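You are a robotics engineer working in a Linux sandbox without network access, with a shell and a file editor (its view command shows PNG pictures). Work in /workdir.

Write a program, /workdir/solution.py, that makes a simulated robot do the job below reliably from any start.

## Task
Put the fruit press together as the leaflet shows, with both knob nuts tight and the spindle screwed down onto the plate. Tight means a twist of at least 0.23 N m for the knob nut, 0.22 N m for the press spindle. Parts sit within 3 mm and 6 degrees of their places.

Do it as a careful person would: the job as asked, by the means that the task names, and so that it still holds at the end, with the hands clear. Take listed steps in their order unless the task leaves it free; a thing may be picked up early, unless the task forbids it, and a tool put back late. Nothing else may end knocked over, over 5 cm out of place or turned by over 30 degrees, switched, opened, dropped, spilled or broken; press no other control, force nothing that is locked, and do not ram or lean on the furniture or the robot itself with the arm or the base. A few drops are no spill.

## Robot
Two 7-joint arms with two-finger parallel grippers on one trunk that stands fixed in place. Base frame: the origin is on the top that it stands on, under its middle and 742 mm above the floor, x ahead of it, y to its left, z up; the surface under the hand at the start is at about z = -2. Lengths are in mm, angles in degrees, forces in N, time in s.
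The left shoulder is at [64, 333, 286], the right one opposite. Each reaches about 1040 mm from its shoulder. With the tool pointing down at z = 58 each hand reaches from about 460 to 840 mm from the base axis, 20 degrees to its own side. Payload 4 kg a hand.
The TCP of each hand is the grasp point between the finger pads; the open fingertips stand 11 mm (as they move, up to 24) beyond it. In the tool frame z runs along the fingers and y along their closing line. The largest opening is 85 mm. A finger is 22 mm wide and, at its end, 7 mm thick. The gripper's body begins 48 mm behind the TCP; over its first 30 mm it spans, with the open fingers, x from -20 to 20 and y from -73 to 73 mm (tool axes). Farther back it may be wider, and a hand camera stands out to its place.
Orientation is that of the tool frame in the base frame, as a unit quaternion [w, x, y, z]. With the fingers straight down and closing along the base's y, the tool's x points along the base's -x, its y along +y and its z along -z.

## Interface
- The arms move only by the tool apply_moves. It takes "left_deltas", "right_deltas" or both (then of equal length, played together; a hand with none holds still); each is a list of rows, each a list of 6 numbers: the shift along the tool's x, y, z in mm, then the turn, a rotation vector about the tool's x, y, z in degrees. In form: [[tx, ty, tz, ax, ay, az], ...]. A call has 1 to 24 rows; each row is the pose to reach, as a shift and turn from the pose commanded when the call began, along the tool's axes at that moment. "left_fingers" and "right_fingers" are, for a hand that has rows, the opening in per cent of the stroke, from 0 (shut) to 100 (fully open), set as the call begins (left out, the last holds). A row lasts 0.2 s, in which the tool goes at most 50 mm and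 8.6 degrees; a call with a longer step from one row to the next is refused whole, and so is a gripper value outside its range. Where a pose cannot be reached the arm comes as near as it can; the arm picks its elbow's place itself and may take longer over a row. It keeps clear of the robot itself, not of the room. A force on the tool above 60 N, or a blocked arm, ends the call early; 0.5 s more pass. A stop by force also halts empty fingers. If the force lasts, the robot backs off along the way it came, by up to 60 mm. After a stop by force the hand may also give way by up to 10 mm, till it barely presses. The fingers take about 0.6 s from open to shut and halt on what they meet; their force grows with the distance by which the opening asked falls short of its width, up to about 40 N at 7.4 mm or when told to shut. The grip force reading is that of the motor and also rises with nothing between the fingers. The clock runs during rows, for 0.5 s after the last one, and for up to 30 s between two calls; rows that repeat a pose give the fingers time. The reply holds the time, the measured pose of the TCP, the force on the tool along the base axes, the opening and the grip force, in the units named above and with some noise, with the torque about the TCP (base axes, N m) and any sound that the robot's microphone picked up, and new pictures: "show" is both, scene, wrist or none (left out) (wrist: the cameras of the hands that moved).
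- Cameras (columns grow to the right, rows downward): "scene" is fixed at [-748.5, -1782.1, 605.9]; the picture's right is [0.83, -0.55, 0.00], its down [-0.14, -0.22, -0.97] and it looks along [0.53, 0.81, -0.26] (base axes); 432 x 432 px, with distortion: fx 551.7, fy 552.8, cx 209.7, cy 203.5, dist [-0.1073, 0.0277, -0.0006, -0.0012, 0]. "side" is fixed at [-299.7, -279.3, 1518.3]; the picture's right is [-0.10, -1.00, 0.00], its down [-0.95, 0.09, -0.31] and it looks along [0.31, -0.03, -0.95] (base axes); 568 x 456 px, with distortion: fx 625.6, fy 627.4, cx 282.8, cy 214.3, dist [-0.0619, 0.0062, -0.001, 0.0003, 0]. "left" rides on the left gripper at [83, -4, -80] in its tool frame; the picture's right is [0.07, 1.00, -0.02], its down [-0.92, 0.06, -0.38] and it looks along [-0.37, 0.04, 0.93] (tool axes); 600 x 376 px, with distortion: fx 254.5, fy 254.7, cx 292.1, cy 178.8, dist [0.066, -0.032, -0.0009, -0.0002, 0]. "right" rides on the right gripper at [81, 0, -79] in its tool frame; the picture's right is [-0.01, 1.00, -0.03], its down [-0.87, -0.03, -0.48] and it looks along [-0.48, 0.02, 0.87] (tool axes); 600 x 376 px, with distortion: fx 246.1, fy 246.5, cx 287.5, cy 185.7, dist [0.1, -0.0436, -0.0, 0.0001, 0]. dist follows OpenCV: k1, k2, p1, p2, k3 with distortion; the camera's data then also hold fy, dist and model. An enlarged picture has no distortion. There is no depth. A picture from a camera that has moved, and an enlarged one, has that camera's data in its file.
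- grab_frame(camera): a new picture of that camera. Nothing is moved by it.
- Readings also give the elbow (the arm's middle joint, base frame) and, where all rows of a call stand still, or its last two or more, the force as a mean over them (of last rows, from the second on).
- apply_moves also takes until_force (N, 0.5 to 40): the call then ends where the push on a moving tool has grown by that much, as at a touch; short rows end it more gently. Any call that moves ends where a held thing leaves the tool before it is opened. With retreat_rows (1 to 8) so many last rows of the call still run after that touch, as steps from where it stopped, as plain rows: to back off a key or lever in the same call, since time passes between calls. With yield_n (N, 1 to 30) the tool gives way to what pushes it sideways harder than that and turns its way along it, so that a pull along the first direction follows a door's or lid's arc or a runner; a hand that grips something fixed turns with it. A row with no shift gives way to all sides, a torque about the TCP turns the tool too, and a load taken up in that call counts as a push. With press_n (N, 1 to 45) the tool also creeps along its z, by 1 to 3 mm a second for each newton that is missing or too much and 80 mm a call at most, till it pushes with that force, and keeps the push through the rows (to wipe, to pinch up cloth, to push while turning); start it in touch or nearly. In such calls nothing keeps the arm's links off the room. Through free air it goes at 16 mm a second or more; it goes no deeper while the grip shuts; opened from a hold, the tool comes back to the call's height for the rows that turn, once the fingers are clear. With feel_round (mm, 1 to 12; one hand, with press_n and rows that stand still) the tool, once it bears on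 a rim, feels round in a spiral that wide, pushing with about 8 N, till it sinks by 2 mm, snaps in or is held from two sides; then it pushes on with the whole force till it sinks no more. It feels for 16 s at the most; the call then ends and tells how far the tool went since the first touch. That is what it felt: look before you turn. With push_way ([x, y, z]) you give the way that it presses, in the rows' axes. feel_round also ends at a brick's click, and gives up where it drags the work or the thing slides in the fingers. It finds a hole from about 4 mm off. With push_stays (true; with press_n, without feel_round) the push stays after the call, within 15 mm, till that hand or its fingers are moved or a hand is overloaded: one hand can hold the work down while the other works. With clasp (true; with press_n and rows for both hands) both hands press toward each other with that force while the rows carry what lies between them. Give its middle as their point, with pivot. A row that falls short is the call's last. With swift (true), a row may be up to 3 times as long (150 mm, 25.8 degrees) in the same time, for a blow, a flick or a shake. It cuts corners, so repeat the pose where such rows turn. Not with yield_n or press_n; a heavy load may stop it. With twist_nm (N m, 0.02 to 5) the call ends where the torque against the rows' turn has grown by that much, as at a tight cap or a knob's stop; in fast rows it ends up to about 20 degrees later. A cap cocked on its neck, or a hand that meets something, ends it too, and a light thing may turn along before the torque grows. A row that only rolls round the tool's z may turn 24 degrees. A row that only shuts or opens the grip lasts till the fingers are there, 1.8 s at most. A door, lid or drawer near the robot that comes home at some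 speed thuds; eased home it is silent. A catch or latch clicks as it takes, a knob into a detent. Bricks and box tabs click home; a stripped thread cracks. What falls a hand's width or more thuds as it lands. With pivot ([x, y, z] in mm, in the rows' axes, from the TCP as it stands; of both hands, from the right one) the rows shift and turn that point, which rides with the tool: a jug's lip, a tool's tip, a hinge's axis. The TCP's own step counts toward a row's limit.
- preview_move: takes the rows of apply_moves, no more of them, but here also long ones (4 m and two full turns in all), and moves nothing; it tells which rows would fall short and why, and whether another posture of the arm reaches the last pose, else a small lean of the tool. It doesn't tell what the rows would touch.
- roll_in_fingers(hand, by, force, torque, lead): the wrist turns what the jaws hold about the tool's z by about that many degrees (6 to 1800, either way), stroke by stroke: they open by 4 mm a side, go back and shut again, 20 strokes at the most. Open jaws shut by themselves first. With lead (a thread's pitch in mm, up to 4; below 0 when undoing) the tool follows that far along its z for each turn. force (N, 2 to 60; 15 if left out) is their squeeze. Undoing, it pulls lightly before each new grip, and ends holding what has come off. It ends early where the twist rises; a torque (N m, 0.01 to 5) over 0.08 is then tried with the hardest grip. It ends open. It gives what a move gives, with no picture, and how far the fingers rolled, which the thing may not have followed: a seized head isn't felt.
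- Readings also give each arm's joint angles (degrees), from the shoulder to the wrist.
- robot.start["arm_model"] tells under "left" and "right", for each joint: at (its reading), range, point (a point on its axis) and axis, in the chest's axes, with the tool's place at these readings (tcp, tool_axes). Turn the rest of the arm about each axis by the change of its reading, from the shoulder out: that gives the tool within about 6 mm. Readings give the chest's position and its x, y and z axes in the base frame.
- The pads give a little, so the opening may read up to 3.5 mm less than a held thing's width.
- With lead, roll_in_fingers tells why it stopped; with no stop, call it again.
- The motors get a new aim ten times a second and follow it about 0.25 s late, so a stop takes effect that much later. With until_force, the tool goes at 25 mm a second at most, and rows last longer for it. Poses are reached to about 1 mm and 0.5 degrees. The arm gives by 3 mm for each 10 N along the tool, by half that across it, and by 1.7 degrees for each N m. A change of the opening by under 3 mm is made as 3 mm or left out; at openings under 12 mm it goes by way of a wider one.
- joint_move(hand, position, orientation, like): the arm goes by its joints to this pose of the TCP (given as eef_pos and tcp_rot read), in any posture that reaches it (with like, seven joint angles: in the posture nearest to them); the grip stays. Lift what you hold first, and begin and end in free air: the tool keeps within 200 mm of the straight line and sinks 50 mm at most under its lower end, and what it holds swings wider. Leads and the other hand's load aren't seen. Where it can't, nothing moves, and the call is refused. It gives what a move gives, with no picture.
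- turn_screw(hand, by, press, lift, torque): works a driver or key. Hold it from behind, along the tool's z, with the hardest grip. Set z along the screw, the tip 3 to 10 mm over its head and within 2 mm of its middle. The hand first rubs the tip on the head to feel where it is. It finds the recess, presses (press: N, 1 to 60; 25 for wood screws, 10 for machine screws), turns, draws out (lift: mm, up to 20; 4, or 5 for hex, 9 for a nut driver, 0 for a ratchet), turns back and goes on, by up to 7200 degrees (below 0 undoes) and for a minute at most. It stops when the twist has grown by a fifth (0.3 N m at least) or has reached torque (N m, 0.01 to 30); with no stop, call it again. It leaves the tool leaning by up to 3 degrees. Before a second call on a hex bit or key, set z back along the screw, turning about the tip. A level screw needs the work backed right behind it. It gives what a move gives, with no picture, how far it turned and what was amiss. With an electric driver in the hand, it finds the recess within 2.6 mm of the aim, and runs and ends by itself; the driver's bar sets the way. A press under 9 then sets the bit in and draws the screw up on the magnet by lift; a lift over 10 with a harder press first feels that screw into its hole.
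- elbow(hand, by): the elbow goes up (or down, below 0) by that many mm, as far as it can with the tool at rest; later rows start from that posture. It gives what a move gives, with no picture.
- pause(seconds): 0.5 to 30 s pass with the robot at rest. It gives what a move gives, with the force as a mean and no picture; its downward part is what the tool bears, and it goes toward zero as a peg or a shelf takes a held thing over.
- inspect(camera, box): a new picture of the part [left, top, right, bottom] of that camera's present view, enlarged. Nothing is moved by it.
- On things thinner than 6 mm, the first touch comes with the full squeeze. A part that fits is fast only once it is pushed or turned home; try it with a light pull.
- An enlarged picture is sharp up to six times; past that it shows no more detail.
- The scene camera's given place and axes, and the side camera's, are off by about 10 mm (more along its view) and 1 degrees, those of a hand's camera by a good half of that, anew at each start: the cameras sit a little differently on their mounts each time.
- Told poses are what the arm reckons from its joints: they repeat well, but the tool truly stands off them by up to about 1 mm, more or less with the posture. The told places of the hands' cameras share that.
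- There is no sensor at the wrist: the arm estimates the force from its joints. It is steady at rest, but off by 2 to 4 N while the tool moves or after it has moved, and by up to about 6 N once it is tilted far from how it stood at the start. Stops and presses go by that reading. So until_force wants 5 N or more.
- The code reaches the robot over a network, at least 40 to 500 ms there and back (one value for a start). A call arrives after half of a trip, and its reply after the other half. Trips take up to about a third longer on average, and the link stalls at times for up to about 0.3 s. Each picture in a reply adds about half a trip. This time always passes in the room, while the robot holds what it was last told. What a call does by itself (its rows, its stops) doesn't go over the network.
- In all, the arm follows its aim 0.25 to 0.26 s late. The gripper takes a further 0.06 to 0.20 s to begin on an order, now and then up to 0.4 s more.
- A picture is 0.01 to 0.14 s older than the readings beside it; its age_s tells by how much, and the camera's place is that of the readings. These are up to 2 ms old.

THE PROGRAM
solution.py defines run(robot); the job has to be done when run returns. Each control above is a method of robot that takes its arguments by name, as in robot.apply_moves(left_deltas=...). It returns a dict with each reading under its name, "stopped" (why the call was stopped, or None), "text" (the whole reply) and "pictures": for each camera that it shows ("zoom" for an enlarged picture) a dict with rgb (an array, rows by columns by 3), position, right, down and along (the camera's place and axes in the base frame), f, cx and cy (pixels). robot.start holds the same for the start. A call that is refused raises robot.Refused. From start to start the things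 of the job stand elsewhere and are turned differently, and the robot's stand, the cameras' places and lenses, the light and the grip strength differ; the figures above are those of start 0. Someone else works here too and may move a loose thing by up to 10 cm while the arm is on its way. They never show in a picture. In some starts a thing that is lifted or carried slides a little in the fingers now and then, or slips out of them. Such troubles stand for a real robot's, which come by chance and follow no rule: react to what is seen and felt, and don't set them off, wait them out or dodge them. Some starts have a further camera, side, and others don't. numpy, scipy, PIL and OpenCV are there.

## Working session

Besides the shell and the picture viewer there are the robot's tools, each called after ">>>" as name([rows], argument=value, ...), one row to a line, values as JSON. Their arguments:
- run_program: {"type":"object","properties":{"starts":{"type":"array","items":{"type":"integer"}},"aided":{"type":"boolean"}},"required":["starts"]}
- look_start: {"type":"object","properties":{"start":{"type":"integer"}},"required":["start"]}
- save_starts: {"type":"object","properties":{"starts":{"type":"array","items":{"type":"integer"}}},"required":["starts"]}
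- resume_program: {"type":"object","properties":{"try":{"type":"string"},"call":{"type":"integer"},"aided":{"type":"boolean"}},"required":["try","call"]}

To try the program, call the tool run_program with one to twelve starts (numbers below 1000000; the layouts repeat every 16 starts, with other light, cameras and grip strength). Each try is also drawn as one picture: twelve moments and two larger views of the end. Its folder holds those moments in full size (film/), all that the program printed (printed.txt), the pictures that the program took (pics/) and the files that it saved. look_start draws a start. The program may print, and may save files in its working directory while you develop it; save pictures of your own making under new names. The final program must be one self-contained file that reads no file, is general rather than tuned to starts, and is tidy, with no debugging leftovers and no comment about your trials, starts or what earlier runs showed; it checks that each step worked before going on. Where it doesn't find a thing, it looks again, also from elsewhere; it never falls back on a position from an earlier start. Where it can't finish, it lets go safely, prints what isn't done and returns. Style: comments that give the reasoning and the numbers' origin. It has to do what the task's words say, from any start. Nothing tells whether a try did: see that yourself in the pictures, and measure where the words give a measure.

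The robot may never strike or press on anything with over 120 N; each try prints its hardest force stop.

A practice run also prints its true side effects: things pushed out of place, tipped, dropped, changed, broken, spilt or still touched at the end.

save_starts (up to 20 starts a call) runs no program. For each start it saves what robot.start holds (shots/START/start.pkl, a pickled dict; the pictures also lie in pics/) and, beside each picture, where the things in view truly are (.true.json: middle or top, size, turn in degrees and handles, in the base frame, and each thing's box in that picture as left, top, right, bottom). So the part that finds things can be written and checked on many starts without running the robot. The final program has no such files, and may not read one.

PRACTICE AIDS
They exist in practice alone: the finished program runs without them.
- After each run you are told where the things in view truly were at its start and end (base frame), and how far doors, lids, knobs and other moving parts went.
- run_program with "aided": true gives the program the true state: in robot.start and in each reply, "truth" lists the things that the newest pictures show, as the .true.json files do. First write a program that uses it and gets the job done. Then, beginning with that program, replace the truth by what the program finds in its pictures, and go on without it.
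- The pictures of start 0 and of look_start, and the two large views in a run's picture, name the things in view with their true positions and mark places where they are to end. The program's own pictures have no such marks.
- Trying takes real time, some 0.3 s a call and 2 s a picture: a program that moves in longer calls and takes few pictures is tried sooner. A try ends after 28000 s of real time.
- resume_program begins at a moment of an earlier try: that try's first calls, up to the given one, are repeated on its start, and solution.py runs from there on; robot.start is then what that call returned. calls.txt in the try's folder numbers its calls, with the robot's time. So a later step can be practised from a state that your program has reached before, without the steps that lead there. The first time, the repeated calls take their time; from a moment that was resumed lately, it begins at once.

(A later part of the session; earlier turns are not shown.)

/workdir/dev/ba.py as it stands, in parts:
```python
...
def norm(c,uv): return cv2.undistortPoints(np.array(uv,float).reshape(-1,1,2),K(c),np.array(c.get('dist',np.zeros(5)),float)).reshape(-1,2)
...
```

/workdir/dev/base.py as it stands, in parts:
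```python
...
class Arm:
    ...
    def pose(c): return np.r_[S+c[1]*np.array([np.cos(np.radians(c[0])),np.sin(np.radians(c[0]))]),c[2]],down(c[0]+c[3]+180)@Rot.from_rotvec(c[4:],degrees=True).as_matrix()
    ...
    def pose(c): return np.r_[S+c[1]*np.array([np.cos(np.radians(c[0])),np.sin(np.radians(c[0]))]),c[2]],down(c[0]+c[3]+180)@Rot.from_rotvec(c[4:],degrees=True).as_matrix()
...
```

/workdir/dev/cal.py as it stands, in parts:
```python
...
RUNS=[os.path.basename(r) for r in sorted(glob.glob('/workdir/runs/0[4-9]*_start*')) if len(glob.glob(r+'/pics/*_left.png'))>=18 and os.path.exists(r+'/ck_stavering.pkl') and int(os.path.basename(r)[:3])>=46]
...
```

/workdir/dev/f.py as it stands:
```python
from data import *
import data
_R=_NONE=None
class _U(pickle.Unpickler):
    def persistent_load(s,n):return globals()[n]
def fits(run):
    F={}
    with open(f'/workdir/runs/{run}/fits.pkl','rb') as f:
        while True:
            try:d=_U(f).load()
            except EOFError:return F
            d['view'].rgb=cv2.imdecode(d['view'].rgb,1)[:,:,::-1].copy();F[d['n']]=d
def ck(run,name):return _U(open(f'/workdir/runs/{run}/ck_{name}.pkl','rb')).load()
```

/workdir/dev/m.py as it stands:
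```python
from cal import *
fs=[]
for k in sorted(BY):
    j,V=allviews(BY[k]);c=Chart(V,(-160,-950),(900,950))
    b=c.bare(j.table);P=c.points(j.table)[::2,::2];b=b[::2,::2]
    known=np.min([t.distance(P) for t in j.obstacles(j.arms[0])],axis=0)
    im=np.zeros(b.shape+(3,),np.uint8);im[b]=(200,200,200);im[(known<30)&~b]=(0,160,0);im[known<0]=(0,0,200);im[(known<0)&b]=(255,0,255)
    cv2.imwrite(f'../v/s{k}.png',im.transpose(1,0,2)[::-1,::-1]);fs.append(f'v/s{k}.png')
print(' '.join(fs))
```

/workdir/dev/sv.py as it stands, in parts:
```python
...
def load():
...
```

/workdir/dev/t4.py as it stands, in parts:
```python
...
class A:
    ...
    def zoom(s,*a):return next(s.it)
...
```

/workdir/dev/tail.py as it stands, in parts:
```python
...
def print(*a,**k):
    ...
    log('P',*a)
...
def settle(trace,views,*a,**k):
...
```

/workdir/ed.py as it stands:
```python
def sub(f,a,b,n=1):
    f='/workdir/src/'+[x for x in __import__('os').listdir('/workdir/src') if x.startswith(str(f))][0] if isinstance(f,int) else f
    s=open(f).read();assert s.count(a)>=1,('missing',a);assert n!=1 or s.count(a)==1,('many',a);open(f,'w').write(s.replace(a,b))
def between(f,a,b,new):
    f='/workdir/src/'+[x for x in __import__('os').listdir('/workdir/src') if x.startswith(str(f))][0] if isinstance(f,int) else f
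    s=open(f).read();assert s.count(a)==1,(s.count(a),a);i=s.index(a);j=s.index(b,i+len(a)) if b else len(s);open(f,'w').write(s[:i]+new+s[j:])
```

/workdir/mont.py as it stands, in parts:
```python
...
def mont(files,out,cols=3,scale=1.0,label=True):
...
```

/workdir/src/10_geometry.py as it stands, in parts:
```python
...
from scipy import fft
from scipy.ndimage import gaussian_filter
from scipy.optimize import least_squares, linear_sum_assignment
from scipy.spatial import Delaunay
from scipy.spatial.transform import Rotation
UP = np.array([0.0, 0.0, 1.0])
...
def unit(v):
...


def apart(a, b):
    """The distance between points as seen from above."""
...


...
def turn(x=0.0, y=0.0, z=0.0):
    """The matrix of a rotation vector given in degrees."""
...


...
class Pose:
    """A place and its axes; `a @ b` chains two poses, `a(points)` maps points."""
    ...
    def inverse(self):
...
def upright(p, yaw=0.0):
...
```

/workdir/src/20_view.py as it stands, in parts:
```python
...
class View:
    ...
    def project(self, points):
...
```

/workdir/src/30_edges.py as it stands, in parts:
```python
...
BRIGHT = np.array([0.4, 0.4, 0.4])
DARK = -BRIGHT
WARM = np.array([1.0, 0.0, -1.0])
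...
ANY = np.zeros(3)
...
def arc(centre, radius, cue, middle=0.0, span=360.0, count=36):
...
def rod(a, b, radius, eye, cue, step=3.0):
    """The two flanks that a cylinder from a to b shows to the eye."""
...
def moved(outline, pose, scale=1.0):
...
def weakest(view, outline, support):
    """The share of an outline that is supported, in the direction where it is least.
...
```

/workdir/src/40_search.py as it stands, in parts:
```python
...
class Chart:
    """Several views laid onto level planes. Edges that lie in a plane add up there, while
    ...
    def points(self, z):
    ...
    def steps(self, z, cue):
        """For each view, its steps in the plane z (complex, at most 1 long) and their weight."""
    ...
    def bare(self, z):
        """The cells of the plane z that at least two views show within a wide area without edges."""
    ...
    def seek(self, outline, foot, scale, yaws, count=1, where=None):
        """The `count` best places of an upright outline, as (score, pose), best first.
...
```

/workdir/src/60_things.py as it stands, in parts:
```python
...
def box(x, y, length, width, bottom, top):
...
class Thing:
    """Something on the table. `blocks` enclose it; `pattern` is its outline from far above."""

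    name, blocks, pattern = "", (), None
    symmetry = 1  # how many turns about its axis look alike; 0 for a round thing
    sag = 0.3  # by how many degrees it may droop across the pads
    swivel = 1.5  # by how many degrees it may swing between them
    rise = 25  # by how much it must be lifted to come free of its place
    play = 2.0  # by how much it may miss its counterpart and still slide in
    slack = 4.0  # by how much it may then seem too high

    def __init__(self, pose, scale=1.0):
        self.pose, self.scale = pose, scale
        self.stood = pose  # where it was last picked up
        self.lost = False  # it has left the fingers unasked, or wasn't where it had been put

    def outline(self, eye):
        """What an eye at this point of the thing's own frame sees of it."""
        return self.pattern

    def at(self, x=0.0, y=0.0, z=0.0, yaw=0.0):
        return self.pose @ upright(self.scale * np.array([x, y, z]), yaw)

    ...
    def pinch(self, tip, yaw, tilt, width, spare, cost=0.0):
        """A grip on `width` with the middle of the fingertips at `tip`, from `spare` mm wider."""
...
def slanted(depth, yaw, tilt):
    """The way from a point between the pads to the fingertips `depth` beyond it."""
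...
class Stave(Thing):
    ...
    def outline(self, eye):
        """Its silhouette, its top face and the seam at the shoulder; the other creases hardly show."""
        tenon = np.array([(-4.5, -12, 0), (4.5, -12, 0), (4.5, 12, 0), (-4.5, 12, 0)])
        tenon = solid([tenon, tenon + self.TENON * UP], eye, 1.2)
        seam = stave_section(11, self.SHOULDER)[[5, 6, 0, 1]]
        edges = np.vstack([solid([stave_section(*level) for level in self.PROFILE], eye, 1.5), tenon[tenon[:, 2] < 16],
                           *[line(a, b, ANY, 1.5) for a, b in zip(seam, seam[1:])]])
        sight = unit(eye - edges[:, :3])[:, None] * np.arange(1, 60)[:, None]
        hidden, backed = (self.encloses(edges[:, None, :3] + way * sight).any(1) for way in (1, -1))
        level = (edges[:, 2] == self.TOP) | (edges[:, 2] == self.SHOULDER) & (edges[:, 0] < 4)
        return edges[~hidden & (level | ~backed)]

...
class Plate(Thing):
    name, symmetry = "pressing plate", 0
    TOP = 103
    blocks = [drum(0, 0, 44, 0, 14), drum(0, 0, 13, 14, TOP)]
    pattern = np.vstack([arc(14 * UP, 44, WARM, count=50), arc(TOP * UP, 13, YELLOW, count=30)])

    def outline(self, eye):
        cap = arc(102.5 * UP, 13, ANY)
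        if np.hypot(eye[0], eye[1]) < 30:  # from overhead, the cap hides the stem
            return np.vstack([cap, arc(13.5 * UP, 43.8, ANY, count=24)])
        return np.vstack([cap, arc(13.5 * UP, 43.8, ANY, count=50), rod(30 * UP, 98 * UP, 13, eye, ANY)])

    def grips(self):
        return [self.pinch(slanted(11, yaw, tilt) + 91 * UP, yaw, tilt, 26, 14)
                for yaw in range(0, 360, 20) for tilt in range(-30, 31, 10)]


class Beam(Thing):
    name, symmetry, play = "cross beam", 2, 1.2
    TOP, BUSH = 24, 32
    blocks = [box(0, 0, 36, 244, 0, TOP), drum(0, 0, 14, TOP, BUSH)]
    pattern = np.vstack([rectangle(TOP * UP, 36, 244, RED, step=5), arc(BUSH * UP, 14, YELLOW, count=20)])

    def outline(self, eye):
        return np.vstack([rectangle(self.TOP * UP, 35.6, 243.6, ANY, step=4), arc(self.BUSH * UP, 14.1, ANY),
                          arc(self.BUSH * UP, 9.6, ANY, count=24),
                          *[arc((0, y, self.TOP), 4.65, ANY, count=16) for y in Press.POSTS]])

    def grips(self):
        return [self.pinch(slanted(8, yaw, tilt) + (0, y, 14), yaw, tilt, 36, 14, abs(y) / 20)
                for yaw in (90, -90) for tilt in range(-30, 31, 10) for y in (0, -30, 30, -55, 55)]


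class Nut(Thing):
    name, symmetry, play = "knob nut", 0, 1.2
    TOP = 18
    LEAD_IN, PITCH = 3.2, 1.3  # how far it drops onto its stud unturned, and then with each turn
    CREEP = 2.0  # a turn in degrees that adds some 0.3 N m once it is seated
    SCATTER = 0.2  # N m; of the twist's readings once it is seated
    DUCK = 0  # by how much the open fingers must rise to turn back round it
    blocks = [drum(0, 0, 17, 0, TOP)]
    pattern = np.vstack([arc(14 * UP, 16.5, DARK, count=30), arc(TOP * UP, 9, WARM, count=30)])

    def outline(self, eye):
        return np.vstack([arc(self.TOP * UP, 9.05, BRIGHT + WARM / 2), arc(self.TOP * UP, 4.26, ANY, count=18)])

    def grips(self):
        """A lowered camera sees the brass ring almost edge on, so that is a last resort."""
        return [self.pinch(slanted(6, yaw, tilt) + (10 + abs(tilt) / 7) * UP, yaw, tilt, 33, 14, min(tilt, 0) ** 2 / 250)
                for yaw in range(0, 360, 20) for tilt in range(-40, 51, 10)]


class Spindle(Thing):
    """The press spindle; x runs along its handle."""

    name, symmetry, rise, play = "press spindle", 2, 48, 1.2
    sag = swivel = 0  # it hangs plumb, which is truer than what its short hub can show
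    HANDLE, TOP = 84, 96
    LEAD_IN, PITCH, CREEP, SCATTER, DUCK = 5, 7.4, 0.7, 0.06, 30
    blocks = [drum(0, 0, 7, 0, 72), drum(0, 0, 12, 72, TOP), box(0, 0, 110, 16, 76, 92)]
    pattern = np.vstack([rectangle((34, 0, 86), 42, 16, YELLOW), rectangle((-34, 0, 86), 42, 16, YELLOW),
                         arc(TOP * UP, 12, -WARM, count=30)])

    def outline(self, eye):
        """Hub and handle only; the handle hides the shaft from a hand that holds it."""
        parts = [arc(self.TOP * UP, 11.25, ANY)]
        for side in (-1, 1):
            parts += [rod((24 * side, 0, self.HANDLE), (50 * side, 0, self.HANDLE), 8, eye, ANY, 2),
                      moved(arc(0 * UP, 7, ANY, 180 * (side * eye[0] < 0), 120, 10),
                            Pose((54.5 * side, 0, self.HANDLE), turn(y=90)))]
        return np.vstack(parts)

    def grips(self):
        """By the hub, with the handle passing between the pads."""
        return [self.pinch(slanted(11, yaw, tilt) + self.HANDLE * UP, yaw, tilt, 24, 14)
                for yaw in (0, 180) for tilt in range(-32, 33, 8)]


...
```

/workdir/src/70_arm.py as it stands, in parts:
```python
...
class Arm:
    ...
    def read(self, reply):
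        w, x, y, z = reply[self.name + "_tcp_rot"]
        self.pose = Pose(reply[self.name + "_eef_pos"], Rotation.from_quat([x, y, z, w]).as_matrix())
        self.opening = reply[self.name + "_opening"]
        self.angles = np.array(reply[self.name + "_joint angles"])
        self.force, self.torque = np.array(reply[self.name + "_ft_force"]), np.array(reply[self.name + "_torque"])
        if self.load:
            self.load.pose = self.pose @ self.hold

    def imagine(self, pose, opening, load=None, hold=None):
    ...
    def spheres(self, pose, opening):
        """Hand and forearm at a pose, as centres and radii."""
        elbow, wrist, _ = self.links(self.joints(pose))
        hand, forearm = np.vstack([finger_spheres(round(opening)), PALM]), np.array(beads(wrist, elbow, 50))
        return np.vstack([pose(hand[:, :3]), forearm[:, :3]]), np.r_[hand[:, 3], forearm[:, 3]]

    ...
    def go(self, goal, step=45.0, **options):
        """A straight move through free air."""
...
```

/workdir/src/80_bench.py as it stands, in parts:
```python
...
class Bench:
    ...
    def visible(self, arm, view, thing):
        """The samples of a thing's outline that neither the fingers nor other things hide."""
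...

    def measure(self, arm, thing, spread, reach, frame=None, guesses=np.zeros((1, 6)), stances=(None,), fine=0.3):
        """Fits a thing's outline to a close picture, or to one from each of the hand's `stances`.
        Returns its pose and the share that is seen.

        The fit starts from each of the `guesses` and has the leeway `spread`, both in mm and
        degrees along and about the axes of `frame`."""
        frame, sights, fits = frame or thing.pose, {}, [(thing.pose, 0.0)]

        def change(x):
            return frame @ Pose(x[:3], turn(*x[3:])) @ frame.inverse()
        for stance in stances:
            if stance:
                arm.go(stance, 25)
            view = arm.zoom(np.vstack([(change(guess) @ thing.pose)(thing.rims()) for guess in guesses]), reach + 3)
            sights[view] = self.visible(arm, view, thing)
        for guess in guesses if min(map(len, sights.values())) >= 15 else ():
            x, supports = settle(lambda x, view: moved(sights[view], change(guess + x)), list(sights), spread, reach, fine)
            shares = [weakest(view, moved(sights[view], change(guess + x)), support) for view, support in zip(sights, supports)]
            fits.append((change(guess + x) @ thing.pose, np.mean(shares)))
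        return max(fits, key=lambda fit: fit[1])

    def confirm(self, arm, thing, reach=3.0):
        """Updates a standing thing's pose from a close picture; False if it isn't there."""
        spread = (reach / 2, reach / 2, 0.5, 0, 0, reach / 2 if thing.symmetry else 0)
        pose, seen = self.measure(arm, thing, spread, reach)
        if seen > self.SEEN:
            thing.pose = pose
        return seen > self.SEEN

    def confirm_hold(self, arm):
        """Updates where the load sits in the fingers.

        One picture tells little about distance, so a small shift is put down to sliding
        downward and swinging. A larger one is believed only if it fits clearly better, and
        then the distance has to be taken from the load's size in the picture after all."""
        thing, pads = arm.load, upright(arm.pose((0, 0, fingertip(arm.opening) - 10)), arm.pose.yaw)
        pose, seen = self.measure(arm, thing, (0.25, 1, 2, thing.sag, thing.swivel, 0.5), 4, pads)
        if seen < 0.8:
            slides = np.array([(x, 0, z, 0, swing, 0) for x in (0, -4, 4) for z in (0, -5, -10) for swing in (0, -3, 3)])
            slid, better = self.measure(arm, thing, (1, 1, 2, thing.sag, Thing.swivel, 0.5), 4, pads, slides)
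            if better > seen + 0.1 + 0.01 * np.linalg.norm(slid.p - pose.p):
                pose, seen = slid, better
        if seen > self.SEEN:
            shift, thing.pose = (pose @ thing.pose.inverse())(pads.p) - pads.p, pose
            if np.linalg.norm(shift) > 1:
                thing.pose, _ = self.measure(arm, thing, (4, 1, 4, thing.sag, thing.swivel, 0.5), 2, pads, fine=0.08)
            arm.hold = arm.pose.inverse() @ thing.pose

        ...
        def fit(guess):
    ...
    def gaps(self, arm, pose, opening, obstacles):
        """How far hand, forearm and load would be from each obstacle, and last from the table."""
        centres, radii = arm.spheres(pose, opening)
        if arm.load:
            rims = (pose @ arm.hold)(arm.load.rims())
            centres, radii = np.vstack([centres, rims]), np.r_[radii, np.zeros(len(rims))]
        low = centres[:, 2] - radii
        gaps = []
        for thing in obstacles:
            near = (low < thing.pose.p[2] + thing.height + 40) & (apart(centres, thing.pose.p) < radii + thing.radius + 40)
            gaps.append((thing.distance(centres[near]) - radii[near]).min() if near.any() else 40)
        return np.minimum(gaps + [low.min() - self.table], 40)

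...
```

View /workdir/v/a.png

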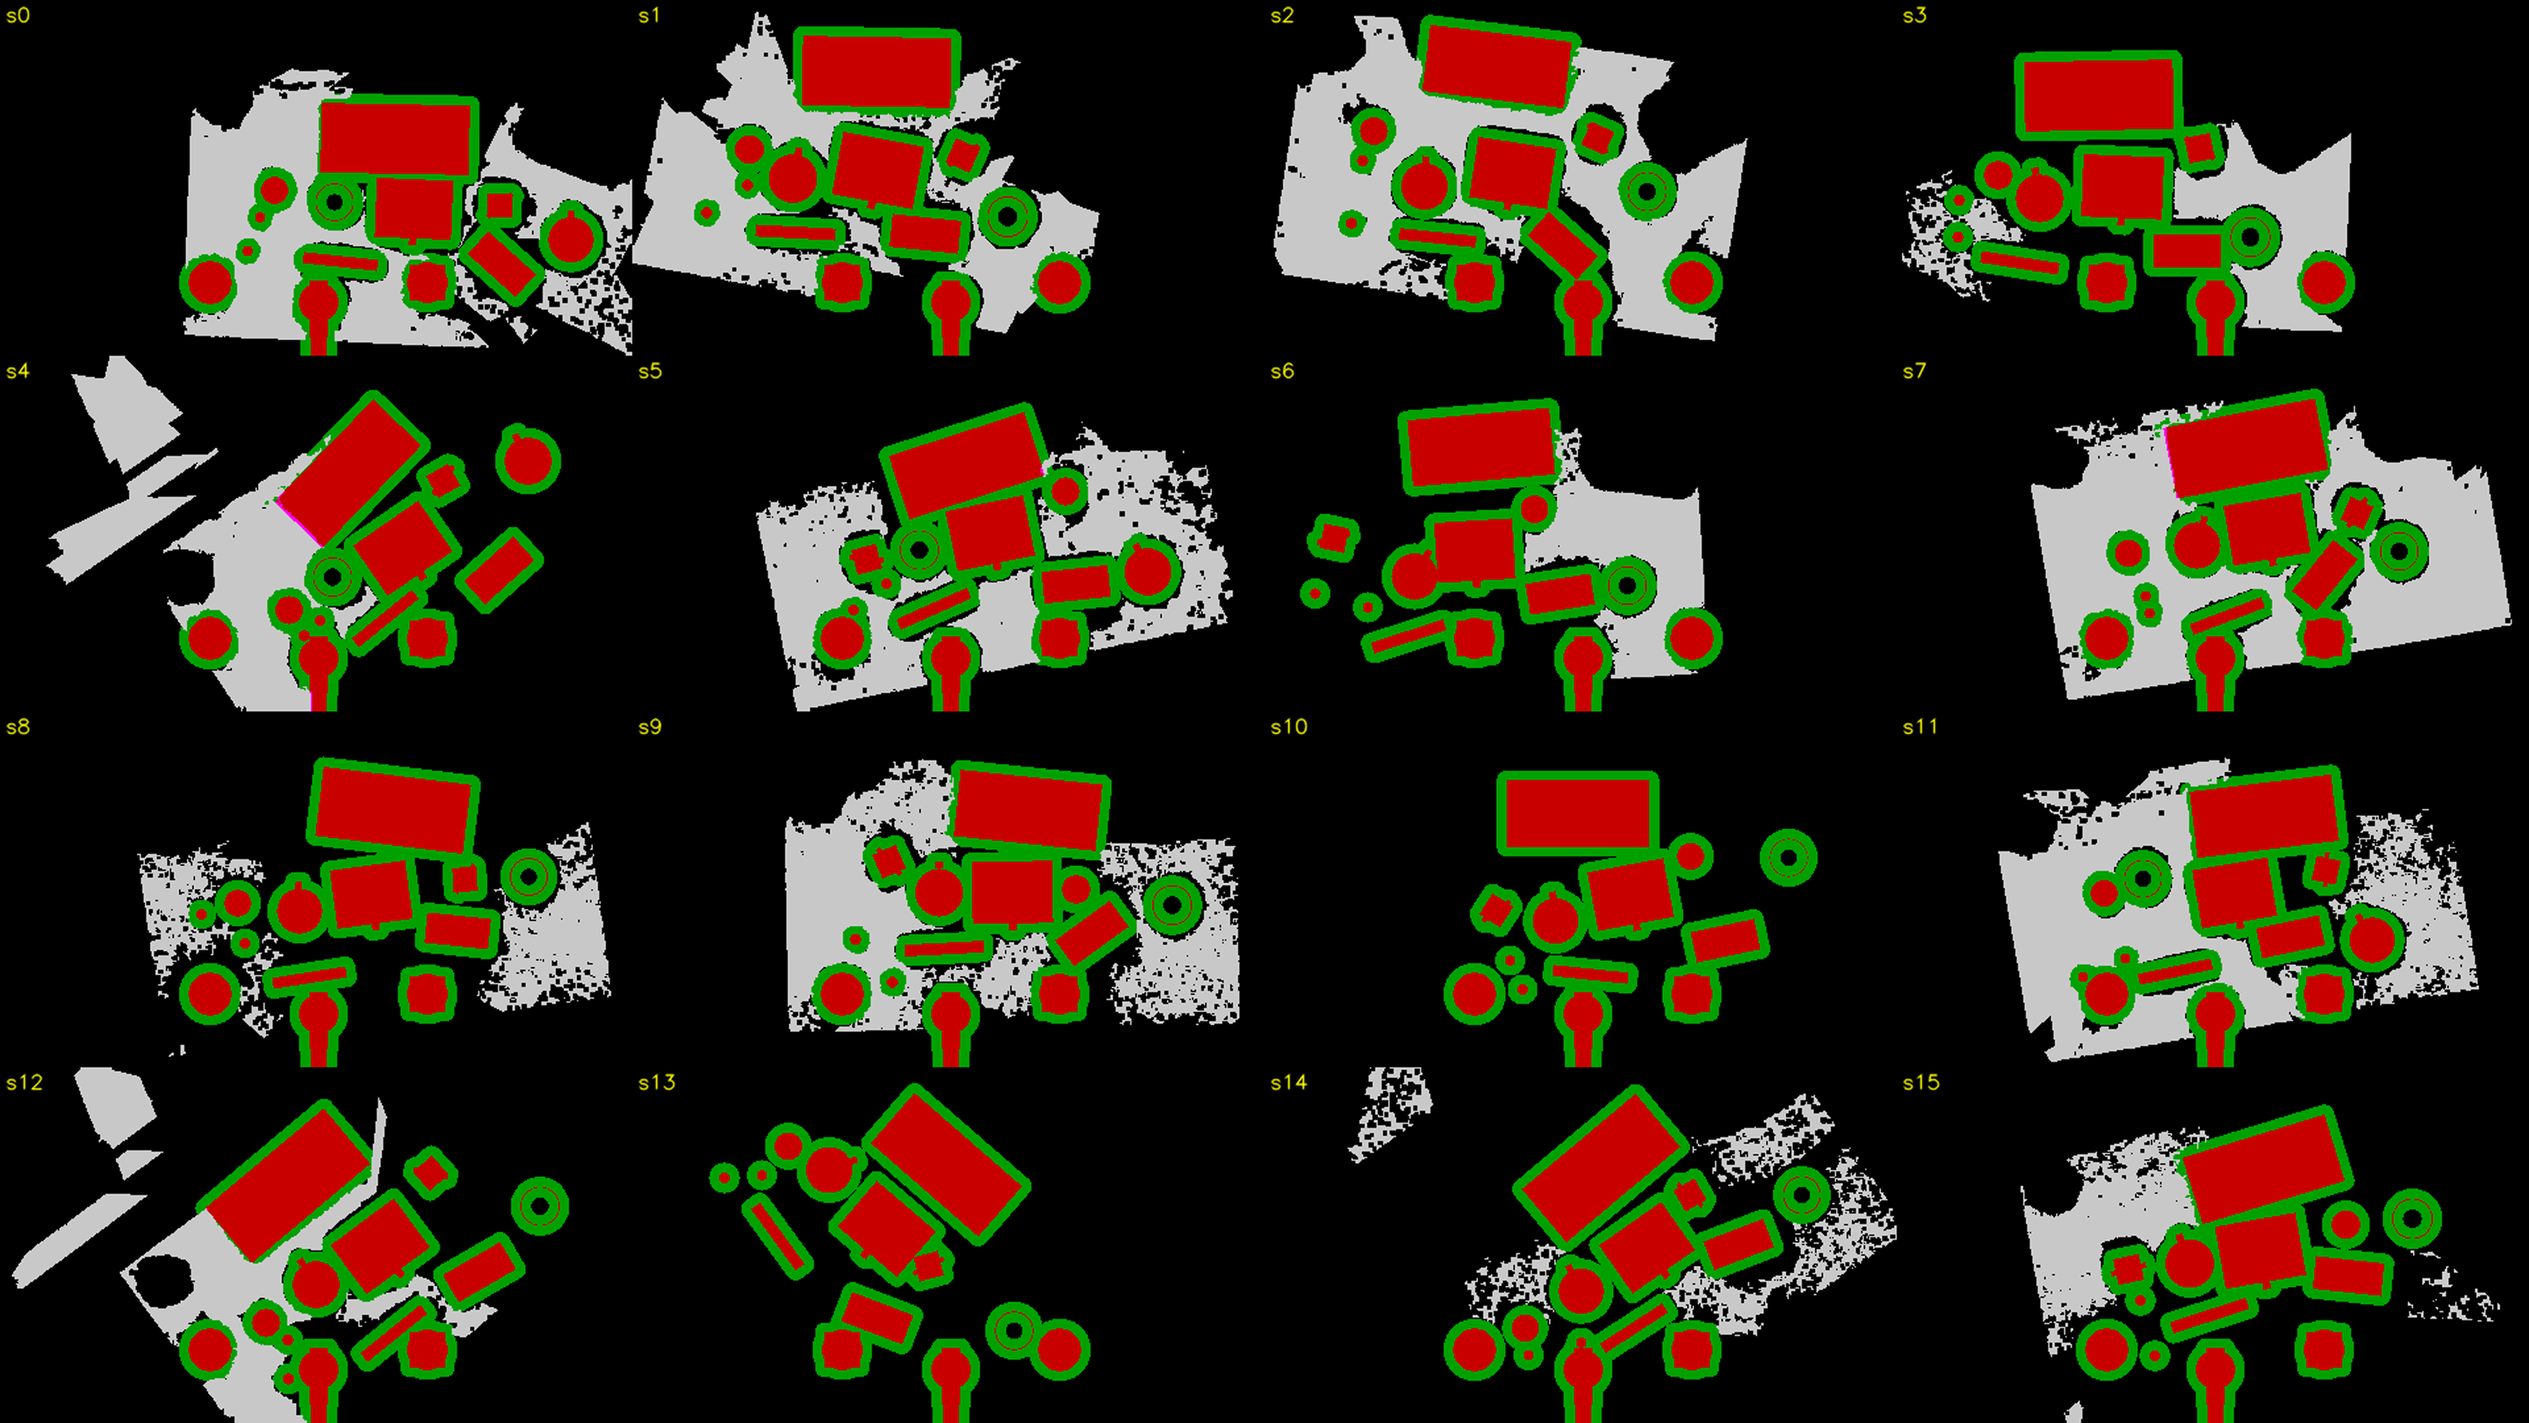

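```bash
cd /workdir && cat mont.py | head -20; python3 - <<'E'
from ed import *
between(40,'''    def bare(self''','''    def seek(self, outline''','''    def bare(self, z):
        """The cells of the plane z that at least two views show within a wide area without edges."""
        votes = 0
        for step, weight in self.steps(z, BRIGHT):
            smooth = (np.abs(gaussian_filter(step, 1.5)) < 0.22) & (weight > 0.04)  # 3.5 grey levels; 5 mm a pixel
            smooth = cv2.erode(smooth.astype(np.uint8), np.ones((5, 5)))
            _, areas, sizes, _ = cv2.connectedComponentsWithStats(smooth)
            votes = votes + smooth * (sizes[areas, cv2.CC_STAT_AREA] * self.CELL ** 2 > 160 ** 2)  # wider than any part
        return votes >= 2

''')
E
grep -n "def seek" src/40_search.py; cd dev; F=$(python3 m.py); cd ..; python3 mont.py v/a.png 4 0.6 $F
```

```text
import sys,cv2,numpy as np
def mont(files,out,cols=3,scale=1.0,label=True):
    ims=[cv2.imread(f) if isinstance(f,str) else f for f in files]
    h=max(i.shape[0] for i in ims); w=max(i.shape[1] for i in ims)
    rows=(len(ims)+cols-1)//cols
    M=np.zeros((rows*h,cols*w,3),np.uint8)
    for k,i in enumerate(ims):
        r,c=divmod(k,cols); M[r*h:r*h+i.shape[0],c*w:c*w+i.shape[1]]=i
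        if label and isinstance(files[k],str): cv2.putText(M,files[k].split('/')[-1][:-4],(c*w+4,r*h+16),0,0.5,(0,255,255),1,cv2.LINE_AA)
    if scale!=1: M=cv2.resize(M,None,fx=scale,fy=scale,interpolation=cv2.INTER_AREA if scale<1 else cv2.INTER_CUBIC)
    cv2.imwrite(out,M)
if __name__=='__main__':
    mont(sys.argv[4:],sys.argv[1],int(sys.argv[2]),float(sys.argv[3]))
53:    def seek(self, outline, foot, scale, yaws, count=1, where=None):
```

View /workdir/v/a.png

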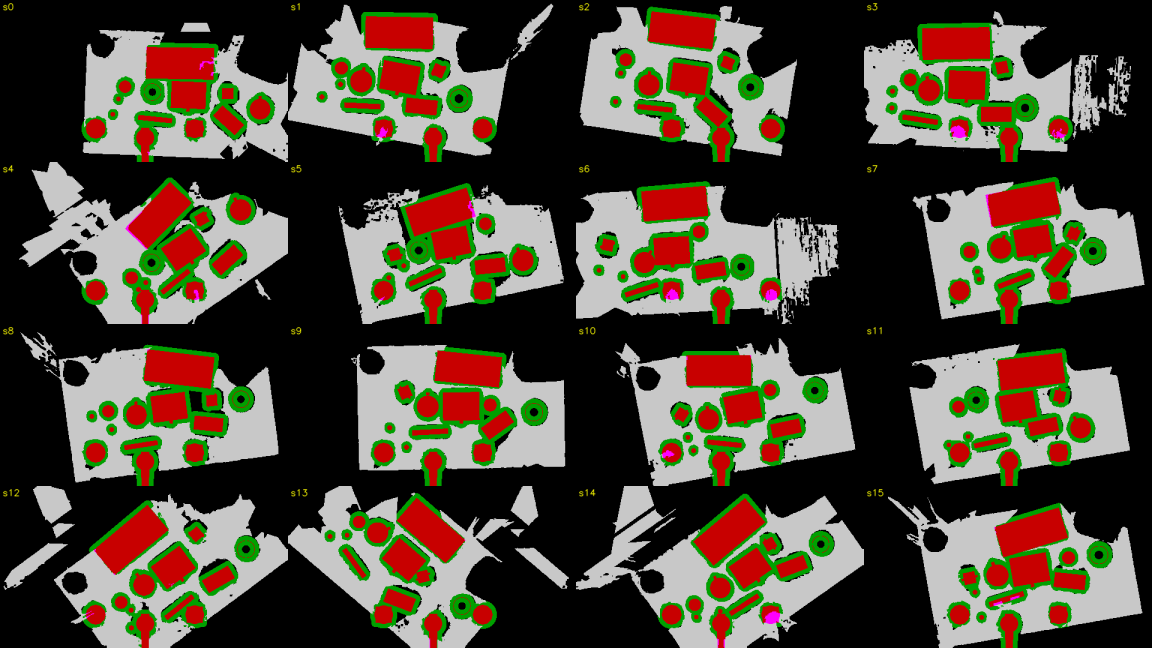

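```bash
cd /workdir && python3 - <<'E'
from ed import *
sub(10,'from scipy.ndimage import gaussian_filter','from scipy.ndimage import distance_transform_edt, gaussian_filter, label')
sub(10,'from scipy.spatial import Delaunay','from scipy.spatial import Delaunay, KDTree')

# things
sub(60,'''    slack = 4.0  # by how much it may then seem too high
''','''    slack = 4.0  # by how much it may then seem too high
    tumbles = False  # whether it would roll away or overturn after a high fall
''')
sub(60,'''    def at(self, x=0.0''','''    def screened(self, edges, eye):
        """For each sample, whether its own body lies before it, and whether behind it."""
        sight = unit(eye - edges[:, :3])[:, None] * np.arange(1, 60)[:, None]
        return [self.encloses(edges[:, None, :3] + way * sight).any(1) for way in (1, -1)]

    def at(self, x=0.0''')
sub(60,'''        sight = unit(eye - edges[:, :3])[:, None] * np.arange(1, 60)[:, None]
        hidden, backed = (self.encloses(edges[:, None, :3] + way * sight).any(1) for way in (1, -1))
''','''        hidden, backed = self.screened(edges, eye)
''')
sub(60,'''name, symmetry = "pressing plate", 0''','''name, symmetry, tumbles = "pressing plate", 0, True''')
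sub(60,'''name, symmetry, play = "cross beam", 2, 1.2''','''name, symmetry, play, tumbles = "cross beam", 2, 1.2, True''')
sub(60,'''class Nut(Thing):
    name, symmetry, play = "knob nut", 0, 1.2
    TOP = 18
''','''class Nut(Thing):
    """A lobed black knob; its brass core is flush with its top and stands out below as a boss."""

    name, symmetry, play, tumbles = "knob nut", 0, 1.2, True
    BOSS, MIDDLE, TOP, KNOB = 5, 11, 18, 16.2  # three heights, and the lobes' mean radius
''')
between(60,'''    def outline(self, eye):
        return np.vstack([arc(self.TOP * UP, 9.05''','''class Spindle''','''    brass = np.vstack([arc(TOP * UP, 9.05, BRIGHT + WARM / 2), arc(TOP * UP, 4.26, ANY, count=18)])
    roll = None  # unless it is known to stand upright: by how much it lies turned about its y axis

    def lay(self, roll):
        self.roll, self.symmetry = roll, int(roll == 90)
        self.blocks = [box(-2, 0, self.TOP, 34, 0, 33)] if roll == 90 else Nut.blocks

    def rolled(self, roll):
        """Where its upright frame goes when it is turned by that much and touches the table."""
        return Pose({0: self.MIDDLE, 180: self.TOP - self.MIDDLE}.get(roll, 16) * UP, turn(y=roll)) @ Pose(-self.MIDDLE * UP)

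    def encloses(self, points):
        radius, z = np.linalg.norm(points[..., :2], axis=-1), points[..., 2]
        return np.min([np.where(z > self.BOSS + 0.25, self.KNOB, 9) - radius, z, self.TOP - 0.8 - z], axis=0) > 0.25

    def outline(self, eye):
        """The brass alone gives its place best, but only the whole body tells how it lies."""
        if self.roll is None:
            return self.brass
        eye, ends = self.rolled(self.roll).inverse()(eye), (self.BOSS * UP, (self.TOP - 0.8) * UP)  # up to the bevel
        knob = np.vstack([rod(*ends, self.KNOB, eye, ANY, 2), *[arc(end, self.KNOB, ANY, count=50) for end in ends]])
        brass = np.vstack([self.brass, arc(0 * UP, 9, ANY), rod(0 * UP, ends[0], 9, eye, ANY, 1)])
        edges = np.vstack([knob[~self.screened(knob, eye)[1]], brass])
        return moved(edges[~self.screened(edges, eye)[0]], self.rolled(self.roll))

    def grips(self):
        """A lowered camera sees the brass ring almost edge on, so that is a last resort.
        A fallen nut is taken along the axis about which it has to be turned."""
        if self.roll:
            return [self.pinch(slanted(11, yaw, tilt) + (13.7 + abs(tilt) / 8) * UP, yaw, tilt, 33, 16)
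                    for yaw in (0, 180) for tilt in range(-40, 61, 10)]
        return [self.pinch(slanted(6, yaw, tilt) + (10 + abs(tilt) / 7) * UP, yaw, tilt, 33, 14, min(tilt, 0) ** 2 / 250)
                for yaw in range(0, 360, 20) for tilt in range(-40, 51, 10)]


''')
sub(60,'''count=30)])

    brass =''','''count=30)])
    brass =''')

# arm
sub(70,'''        """Hand and forearm at a pose, as centres and radii."""''','''        """Hand, forearm and load at a pose, as centres and radii."""''')
sub(70,'''        return np.vstack([pose(hand[:, :3]), forearm''','''        if self.load:
            hand = np.vstack([hand, np.pad(self.hold(self.load.rims()), ((0, 0), (0, 1)))])
        return np.vstack([pose(hand[:, :3]), forearm''')
sub(80,'''        if arm.load:
            rims = (pose @ arm.hold)(arm.load.rims())
            centres, radii = np.vstack([centres, rims]), np.r_[radii, np.zeros(len(rims))]
''','')

# bench
between(80,'''    def measure(self''','''    def confirm(self''','''    def measure(self, arm, thing, spread, reach, frame=None, guesses=np.zeros((1, 6)), stances=(None,), fine=0.3, views=()):
        """Fits a thing's outline to given views, else to a close picture from each of the hand's
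        `stances`. Returns its pose and the share that is seen.

        The fit starts from each of the `guesses` and has the leeway `spread`, both in mm and
        degrees along and about the axes of `frame`."""
        frame, views, fits = frame or thing.pose, list(views), [(thing.pose, 0.0)]

        def change(x):
            return frame @ Pose(x[:3], turn(*x[3:])) @ frame.inverse()
        for stance in () if views else stances:
            if stance:
                arm.go(stance, 25)
            views.append(arm.zoom(np.vstack([(change(guess) @ thing.pose)(thing.rims()) for guess in guesses]), reach + 3))
        sights = {view: self.visible(arm, view, thing) for view in views}
        for guess in guesses if min(map(len, sights.values())) >= 15 else ():
            x, supports = settle(lambda x, view: moved(sights[view], change(guess + x)), views, spread, reach, fine)
            shares = [weakest(view, moved(sights[view], change(guess + x)), support) for view, support in zip(views, supports)]
            fits.append((change(guess + x) @ thing.pose, np.mean(shares)))
        return max(fits, key=lambda fit: fit[1])

''')
sub(80,'''    def confirm_hold(self''','''    def recognise(self, arm, nut, views):
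        """Updates where and how a nut lies; False if it isn't there. Its lobes call for twice
        the usual tolerance, under which chance edges support more of the outline, too."""
        start, fits = nut.pose, []
        for roll, yaw in [(0, 0), (180, 0), *product([90], range(0, 360, 20))]:
            nut.lay(roll)
            nut.pose = upright(start.p, yaw)
            for reach in (10, 3):  # its outline changes as it turns
                nut.pose, seen = self.measure(arm, nut, (reach / 2, reach / 2, 0.5, 0, 0, reach), reach, fine=0.6, views=views)
            fits.append((seen, roll, nut.pose))
        seen, roll, nut.pose = max([(0.65, None, start), *fits], key=lambda fit: fit[0])
        print('nut', [(round(s, 2), r) for s, r, _ in fits[:2] + [max(fits[2:], key=lambda fit: fit[0])]], nut.pose.p, round(nut.pose.yaw))
        nut.lay(roll)
        return roll is not None

    def confirm_hold(self''')
E
cd dev; cat > m.py <<'E'
from f import *
from f import _U
ims=[]
for f in ('063_start2/a','063_start2/b','064_start27/c'):
    d=_U(open(f'../runs/{f}.pkl','rb')).load();j=d['job'];arm=j.arms[f[-1]=='c'];p=d['p'].copy();p[2]=j.table
    j.things=[t for t in j.things if not isinstance(t,Nut)];n=Nut(Pose(p),j.scale)
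    print(f)
    for k,I in enumerate([(0,),(2,),(4,),(5,),(6,),(4,5),(6,7)]):
        V=[d['V'][i][0] for i in I];n.pose=Pose(p+(3,-4,0));t=time.time();j.recognise(arm,n,V)
        if k in(0,2,3,4):
            v=V[0];im=v.rgb[:,:,::-1].copy()
            for q in v.project(j.visible(arm,v,n)[:,:3]):cv2.circle(im,tuple(np.round(q).astype(int).tolist()),2,(0,255,0),-1)
            ims.append(im[38:338,150:450])
print(time.time()-t)
mont(ims,'../v/a.png',6,0.7)
E
python3 m.py
```

```text
063_start2/a
nut [(np.float64(0.22), 0), (np.float64(0.21), 180), (np.float64(0.86), 90)] [310.51 639.74  -0.7 ] -13
nut [(np.float64(0.25), 0), (np.float64(0.25), 180), (np.float64(0.87), 90)] [310.41 640.07  -0.63] -14
nut [(np.float64(0.4), 0), (np.float64(0.39), 180), (np.float64(0.91), 90)] [310.22 640.05  -0.9 ] -13
nut [(np.float64(0.3), 0), (np.float64(0.45), 180), (np.float64(0.98), 90)] [310.15 640.24  -0.91] -10
nut [(np.float64(0.3), 0), (np.float64(0.32), 180), (np.float64(0.91), 90)] [309.91 640.45  -0.96] -12
nut [(np.float64(0.36), 0), (np.float64(0.33), 180), (np.float64(0.94), 90)] [310.14 639.98  -1.08] -13
nut [(np.float64(0.25), 0), (np.float64(0.31), 180), (np.float64(0.92), 90)] [310.23 640.13  -1.65] -11
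063_start2/b
nut [(np.float64(0.3), 0), (np.float64(0.37), 180), (np.float64(0.86), 90)] [128.31 834.82  -0.75] 149
nut [(np.float64(0.26), 0), (np.float64(0.34), 180), (np.float64(0.86), 90)] [128.33 835.17  -0.72] 149
nut [(np.float64(0.44), 0), (np.float64(0.43), 180), (np.float64(0.96), 90)] [128.58 835.15  -0.85] 146
nut [(np.float64(0.46), 0), (np.float64(0.5), 180), (np.float64(0.92), 90)] [128.27 835.73  -0.87] 151
nut [(np.float64(0.51), 0), (np.float64(0.5), 180), (np.float64(0.96), 90)] [128.57 835.08  -0.93] 148
nut [(np.float64(0.4), 0), (np.float64(0.34), 180), (np.float64(0.94), 90)] [128.32 835.12  -1.27] 148
nut [(np.float64(0.33), 0), (np.float64(0.36), 180), (np.float64(0.92), 90)] [128.3  835.13  -1.44] 148
064_start27/c
nut [(np.float64(0.77), 0), (np.float64(0.63), 180), (np.float64(0.47), 90)] [492.38 488.04  -5.62] 0
nut [(np.float64(0.79), 0), (np.float64(0.63), 180), (np.float64(0.45), 90)] [492.64 487.94  -5.71] 0
nut [(np.float64(0.7), 0), (np.float64(0.98), 180), (np.float64(0.61), 90)] [492.65 487.87  -5.53] -2
nut [(np.float64(0.7), 0), (np.float64(0.98), 180), (np.float64(0.61), 90)] [492.85 487.97  -5.6 ] -3
nut [(np.float64(0.79), 0), (np.float64(0.94), 180), (np.float64(0.56), 90)] [492.69 487.81  -5.53] -3
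nut [(np.float64(0.68), 0), (np.float64(0.96), 180), (np.float64(0.46), 90)] [492.83 487.9   -5.42] -4
nut [(np.float64(0.76), 0), (np.float64(0.94), 180), (np.float64(0.38), 90)] [492.78 488.02  -5.81] 3
0.548565149307251
```

View /workdir/v/a.png

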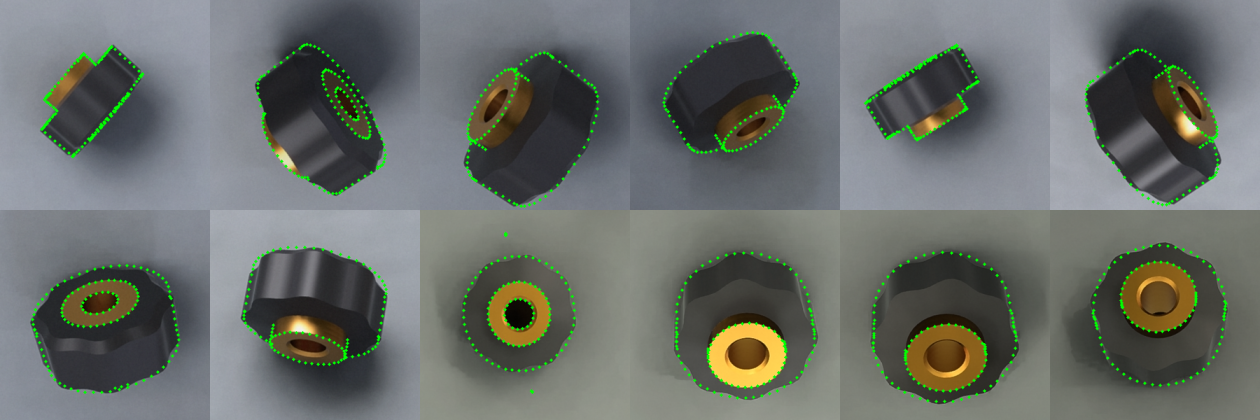

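```bash
cd /workdir && python3 - <<'E'
from ed import *
sub(60,'''arc(0 * UP, 9, ANY), rod(0''','''arc(0 * UP, 9, ANY), arc(0 * UP, 5, ANY, count=18), rod(0''')
E
cd dev; cat > m.py <<'E'
from cal import *
from f import _U
import builtins,data
R=[]
data.print=lambda *a:R.append([float(s) for s,_ in a[1]])
for run in RUNS:
    try:F=fits(run)
    except Exception:continue
    o=[]
    for d in F.values():
        if d['thing'].name=='knob nut' and not d['held'] and d.get('reach')==8 and d['seen']>.5:
            j=ck(run,'stavering');j.things=d['things'];n=d['thing'];arm=j.arms[0];arm.opening=d['opening'];v=d['view']
            j.recognise(arm,n,[v]);e=v.eye.p-n.pose.p;o.append(f"{np.degrees(np.arctan2(np.hypot(*e[:2]),e[2]-11)):.0f}:"+'/'.join(f'{100*x:.0f}' for x in R[-1]))
    if o:print(run[9:],*o,end=' | ')
print()
blob=np.vstack([arc(14*UP,14,DARK,count=30),arc(14*UP,9,WARM,count=10)])
P={'a':np.array((310,640,0)),'b':np.array((128,835,0)),'c':np.array((492,488,0))}
for f in ('063_start2/a','063_start2/b','064_start27/c'):
    d=_U(open(f'../runs/{f}.pkl','rb')).load();j=d['job'];j.things=[t for t in j.things if not isinstance(t,Nut)]
    for _,view in d['V'][:2]:
        middle=view.eye.p+view.eye.R[:,2]*(j.table-view.eye.p[2])/view.eye.R[2,2];chart=Chart([view],middle-330,middle+330)
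        for pat in(Nut.pattern,blob):
            print(f[-1],[(round(s,2),''.join(k+str(int(apart(p.p,q))) for k,q in P.items() if apart(p.p,q)<30)) for s,p in chart.seek(pat,j.table,j.scale,[0],4,j.vacant)])
E
python3 m.py
```

```text
1 27:98/88/61 27:97/85/63 | 3 27:94/83/63 26:95/91/70 | 4 42:98/71/65 49:98/80/57 | 5 26:90/83/62 39:91/74/67 | 6 24:90/88/64 23:93/84/56 | 12 25:92/86/66 44:96/69/73 | 8 20:98/90/66 26:98/81/62 | 9 25:94/89/54 25:97/82/70 | 10 26:98/83/70 19:97/93/67 | 14 21:93/87/72 45:92/75/64 | 2 24:95/89/61 24:94/86/65 | 7 28:97/84/64 28:97/83/74 | 0 25:97/87/68 25:98/85/69 | 11 35:98/74/71 56:79/75/61 28:98/92/69 | 13 26:98/84/70 27:97/83/68 | 15 26:94/81/63 19:95/84/64 | 3 27:98/85/62 27:98/87/65 | 4 42:98/71/65 34:97/77/63 49:97/80/61 | 5 26:93/91/62 39:91/74/65 | 16 25:98/87/66 25:96/85/61 | 17 25:97/89/56 25:95/84/61 | 20 33:98/79/66 47:98/72/59 | 22 27:95/89/69 27:97/84/66 | 24 21:98/89/70 27:98/85/70 | 18 27:98/89/60 28:96/85/69 | 19 26:95/89/71 25:97/84/64 | 21 26:98/87/66 39:98/74/65 0:80/70/46 26:98/83/63 | 23 25:97/87/64 25:98/88/67 | 27 33:97/78/62 | 28 27:97/84/64 8:87/88/63 | 
a [(0.37, 'a3'), (0.33, ''), (0.2, ''), (0.15, '')]
a [(0.4, 'a0'), (0.28, ''), (0.27, ''), (0.27, '')]
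a [(0.38, 'a4'), (0.32, ''), (0.27, ''), (0.24, '')]
a [(0.42, 'a1'), (0.28, ''), (0.28, ''), (0.26, '')]
b [(0.42, 'b6'), (0.17, ''), (0.15, ''), (0.15, '')]
b [(0.44, 'b7'), (0.26, ''), (0.24, ''), (0.2, '')]
b [(0.42, 'b7'), (0.4, 'a8'), (0.22, ''), (0.21, '')]
b [(0.43, 'b7'), (0.35, 'a3'), (0.25, ''), (0.25, '')]
c [(0.54, 'c0'), (0.18, ''), (0.15, ''), (0.14, '')]
c [(0.39, ''), (0.32, 'c9'), (0.29, ''), (0.24, '')]
c [(0.56, 'c1'), (0.17, ''), (0.17, ''), (0.15, '')]
c [(0.36, ''), (0.32, 'c9'), (0.25, ''), (0.24, '')]
```

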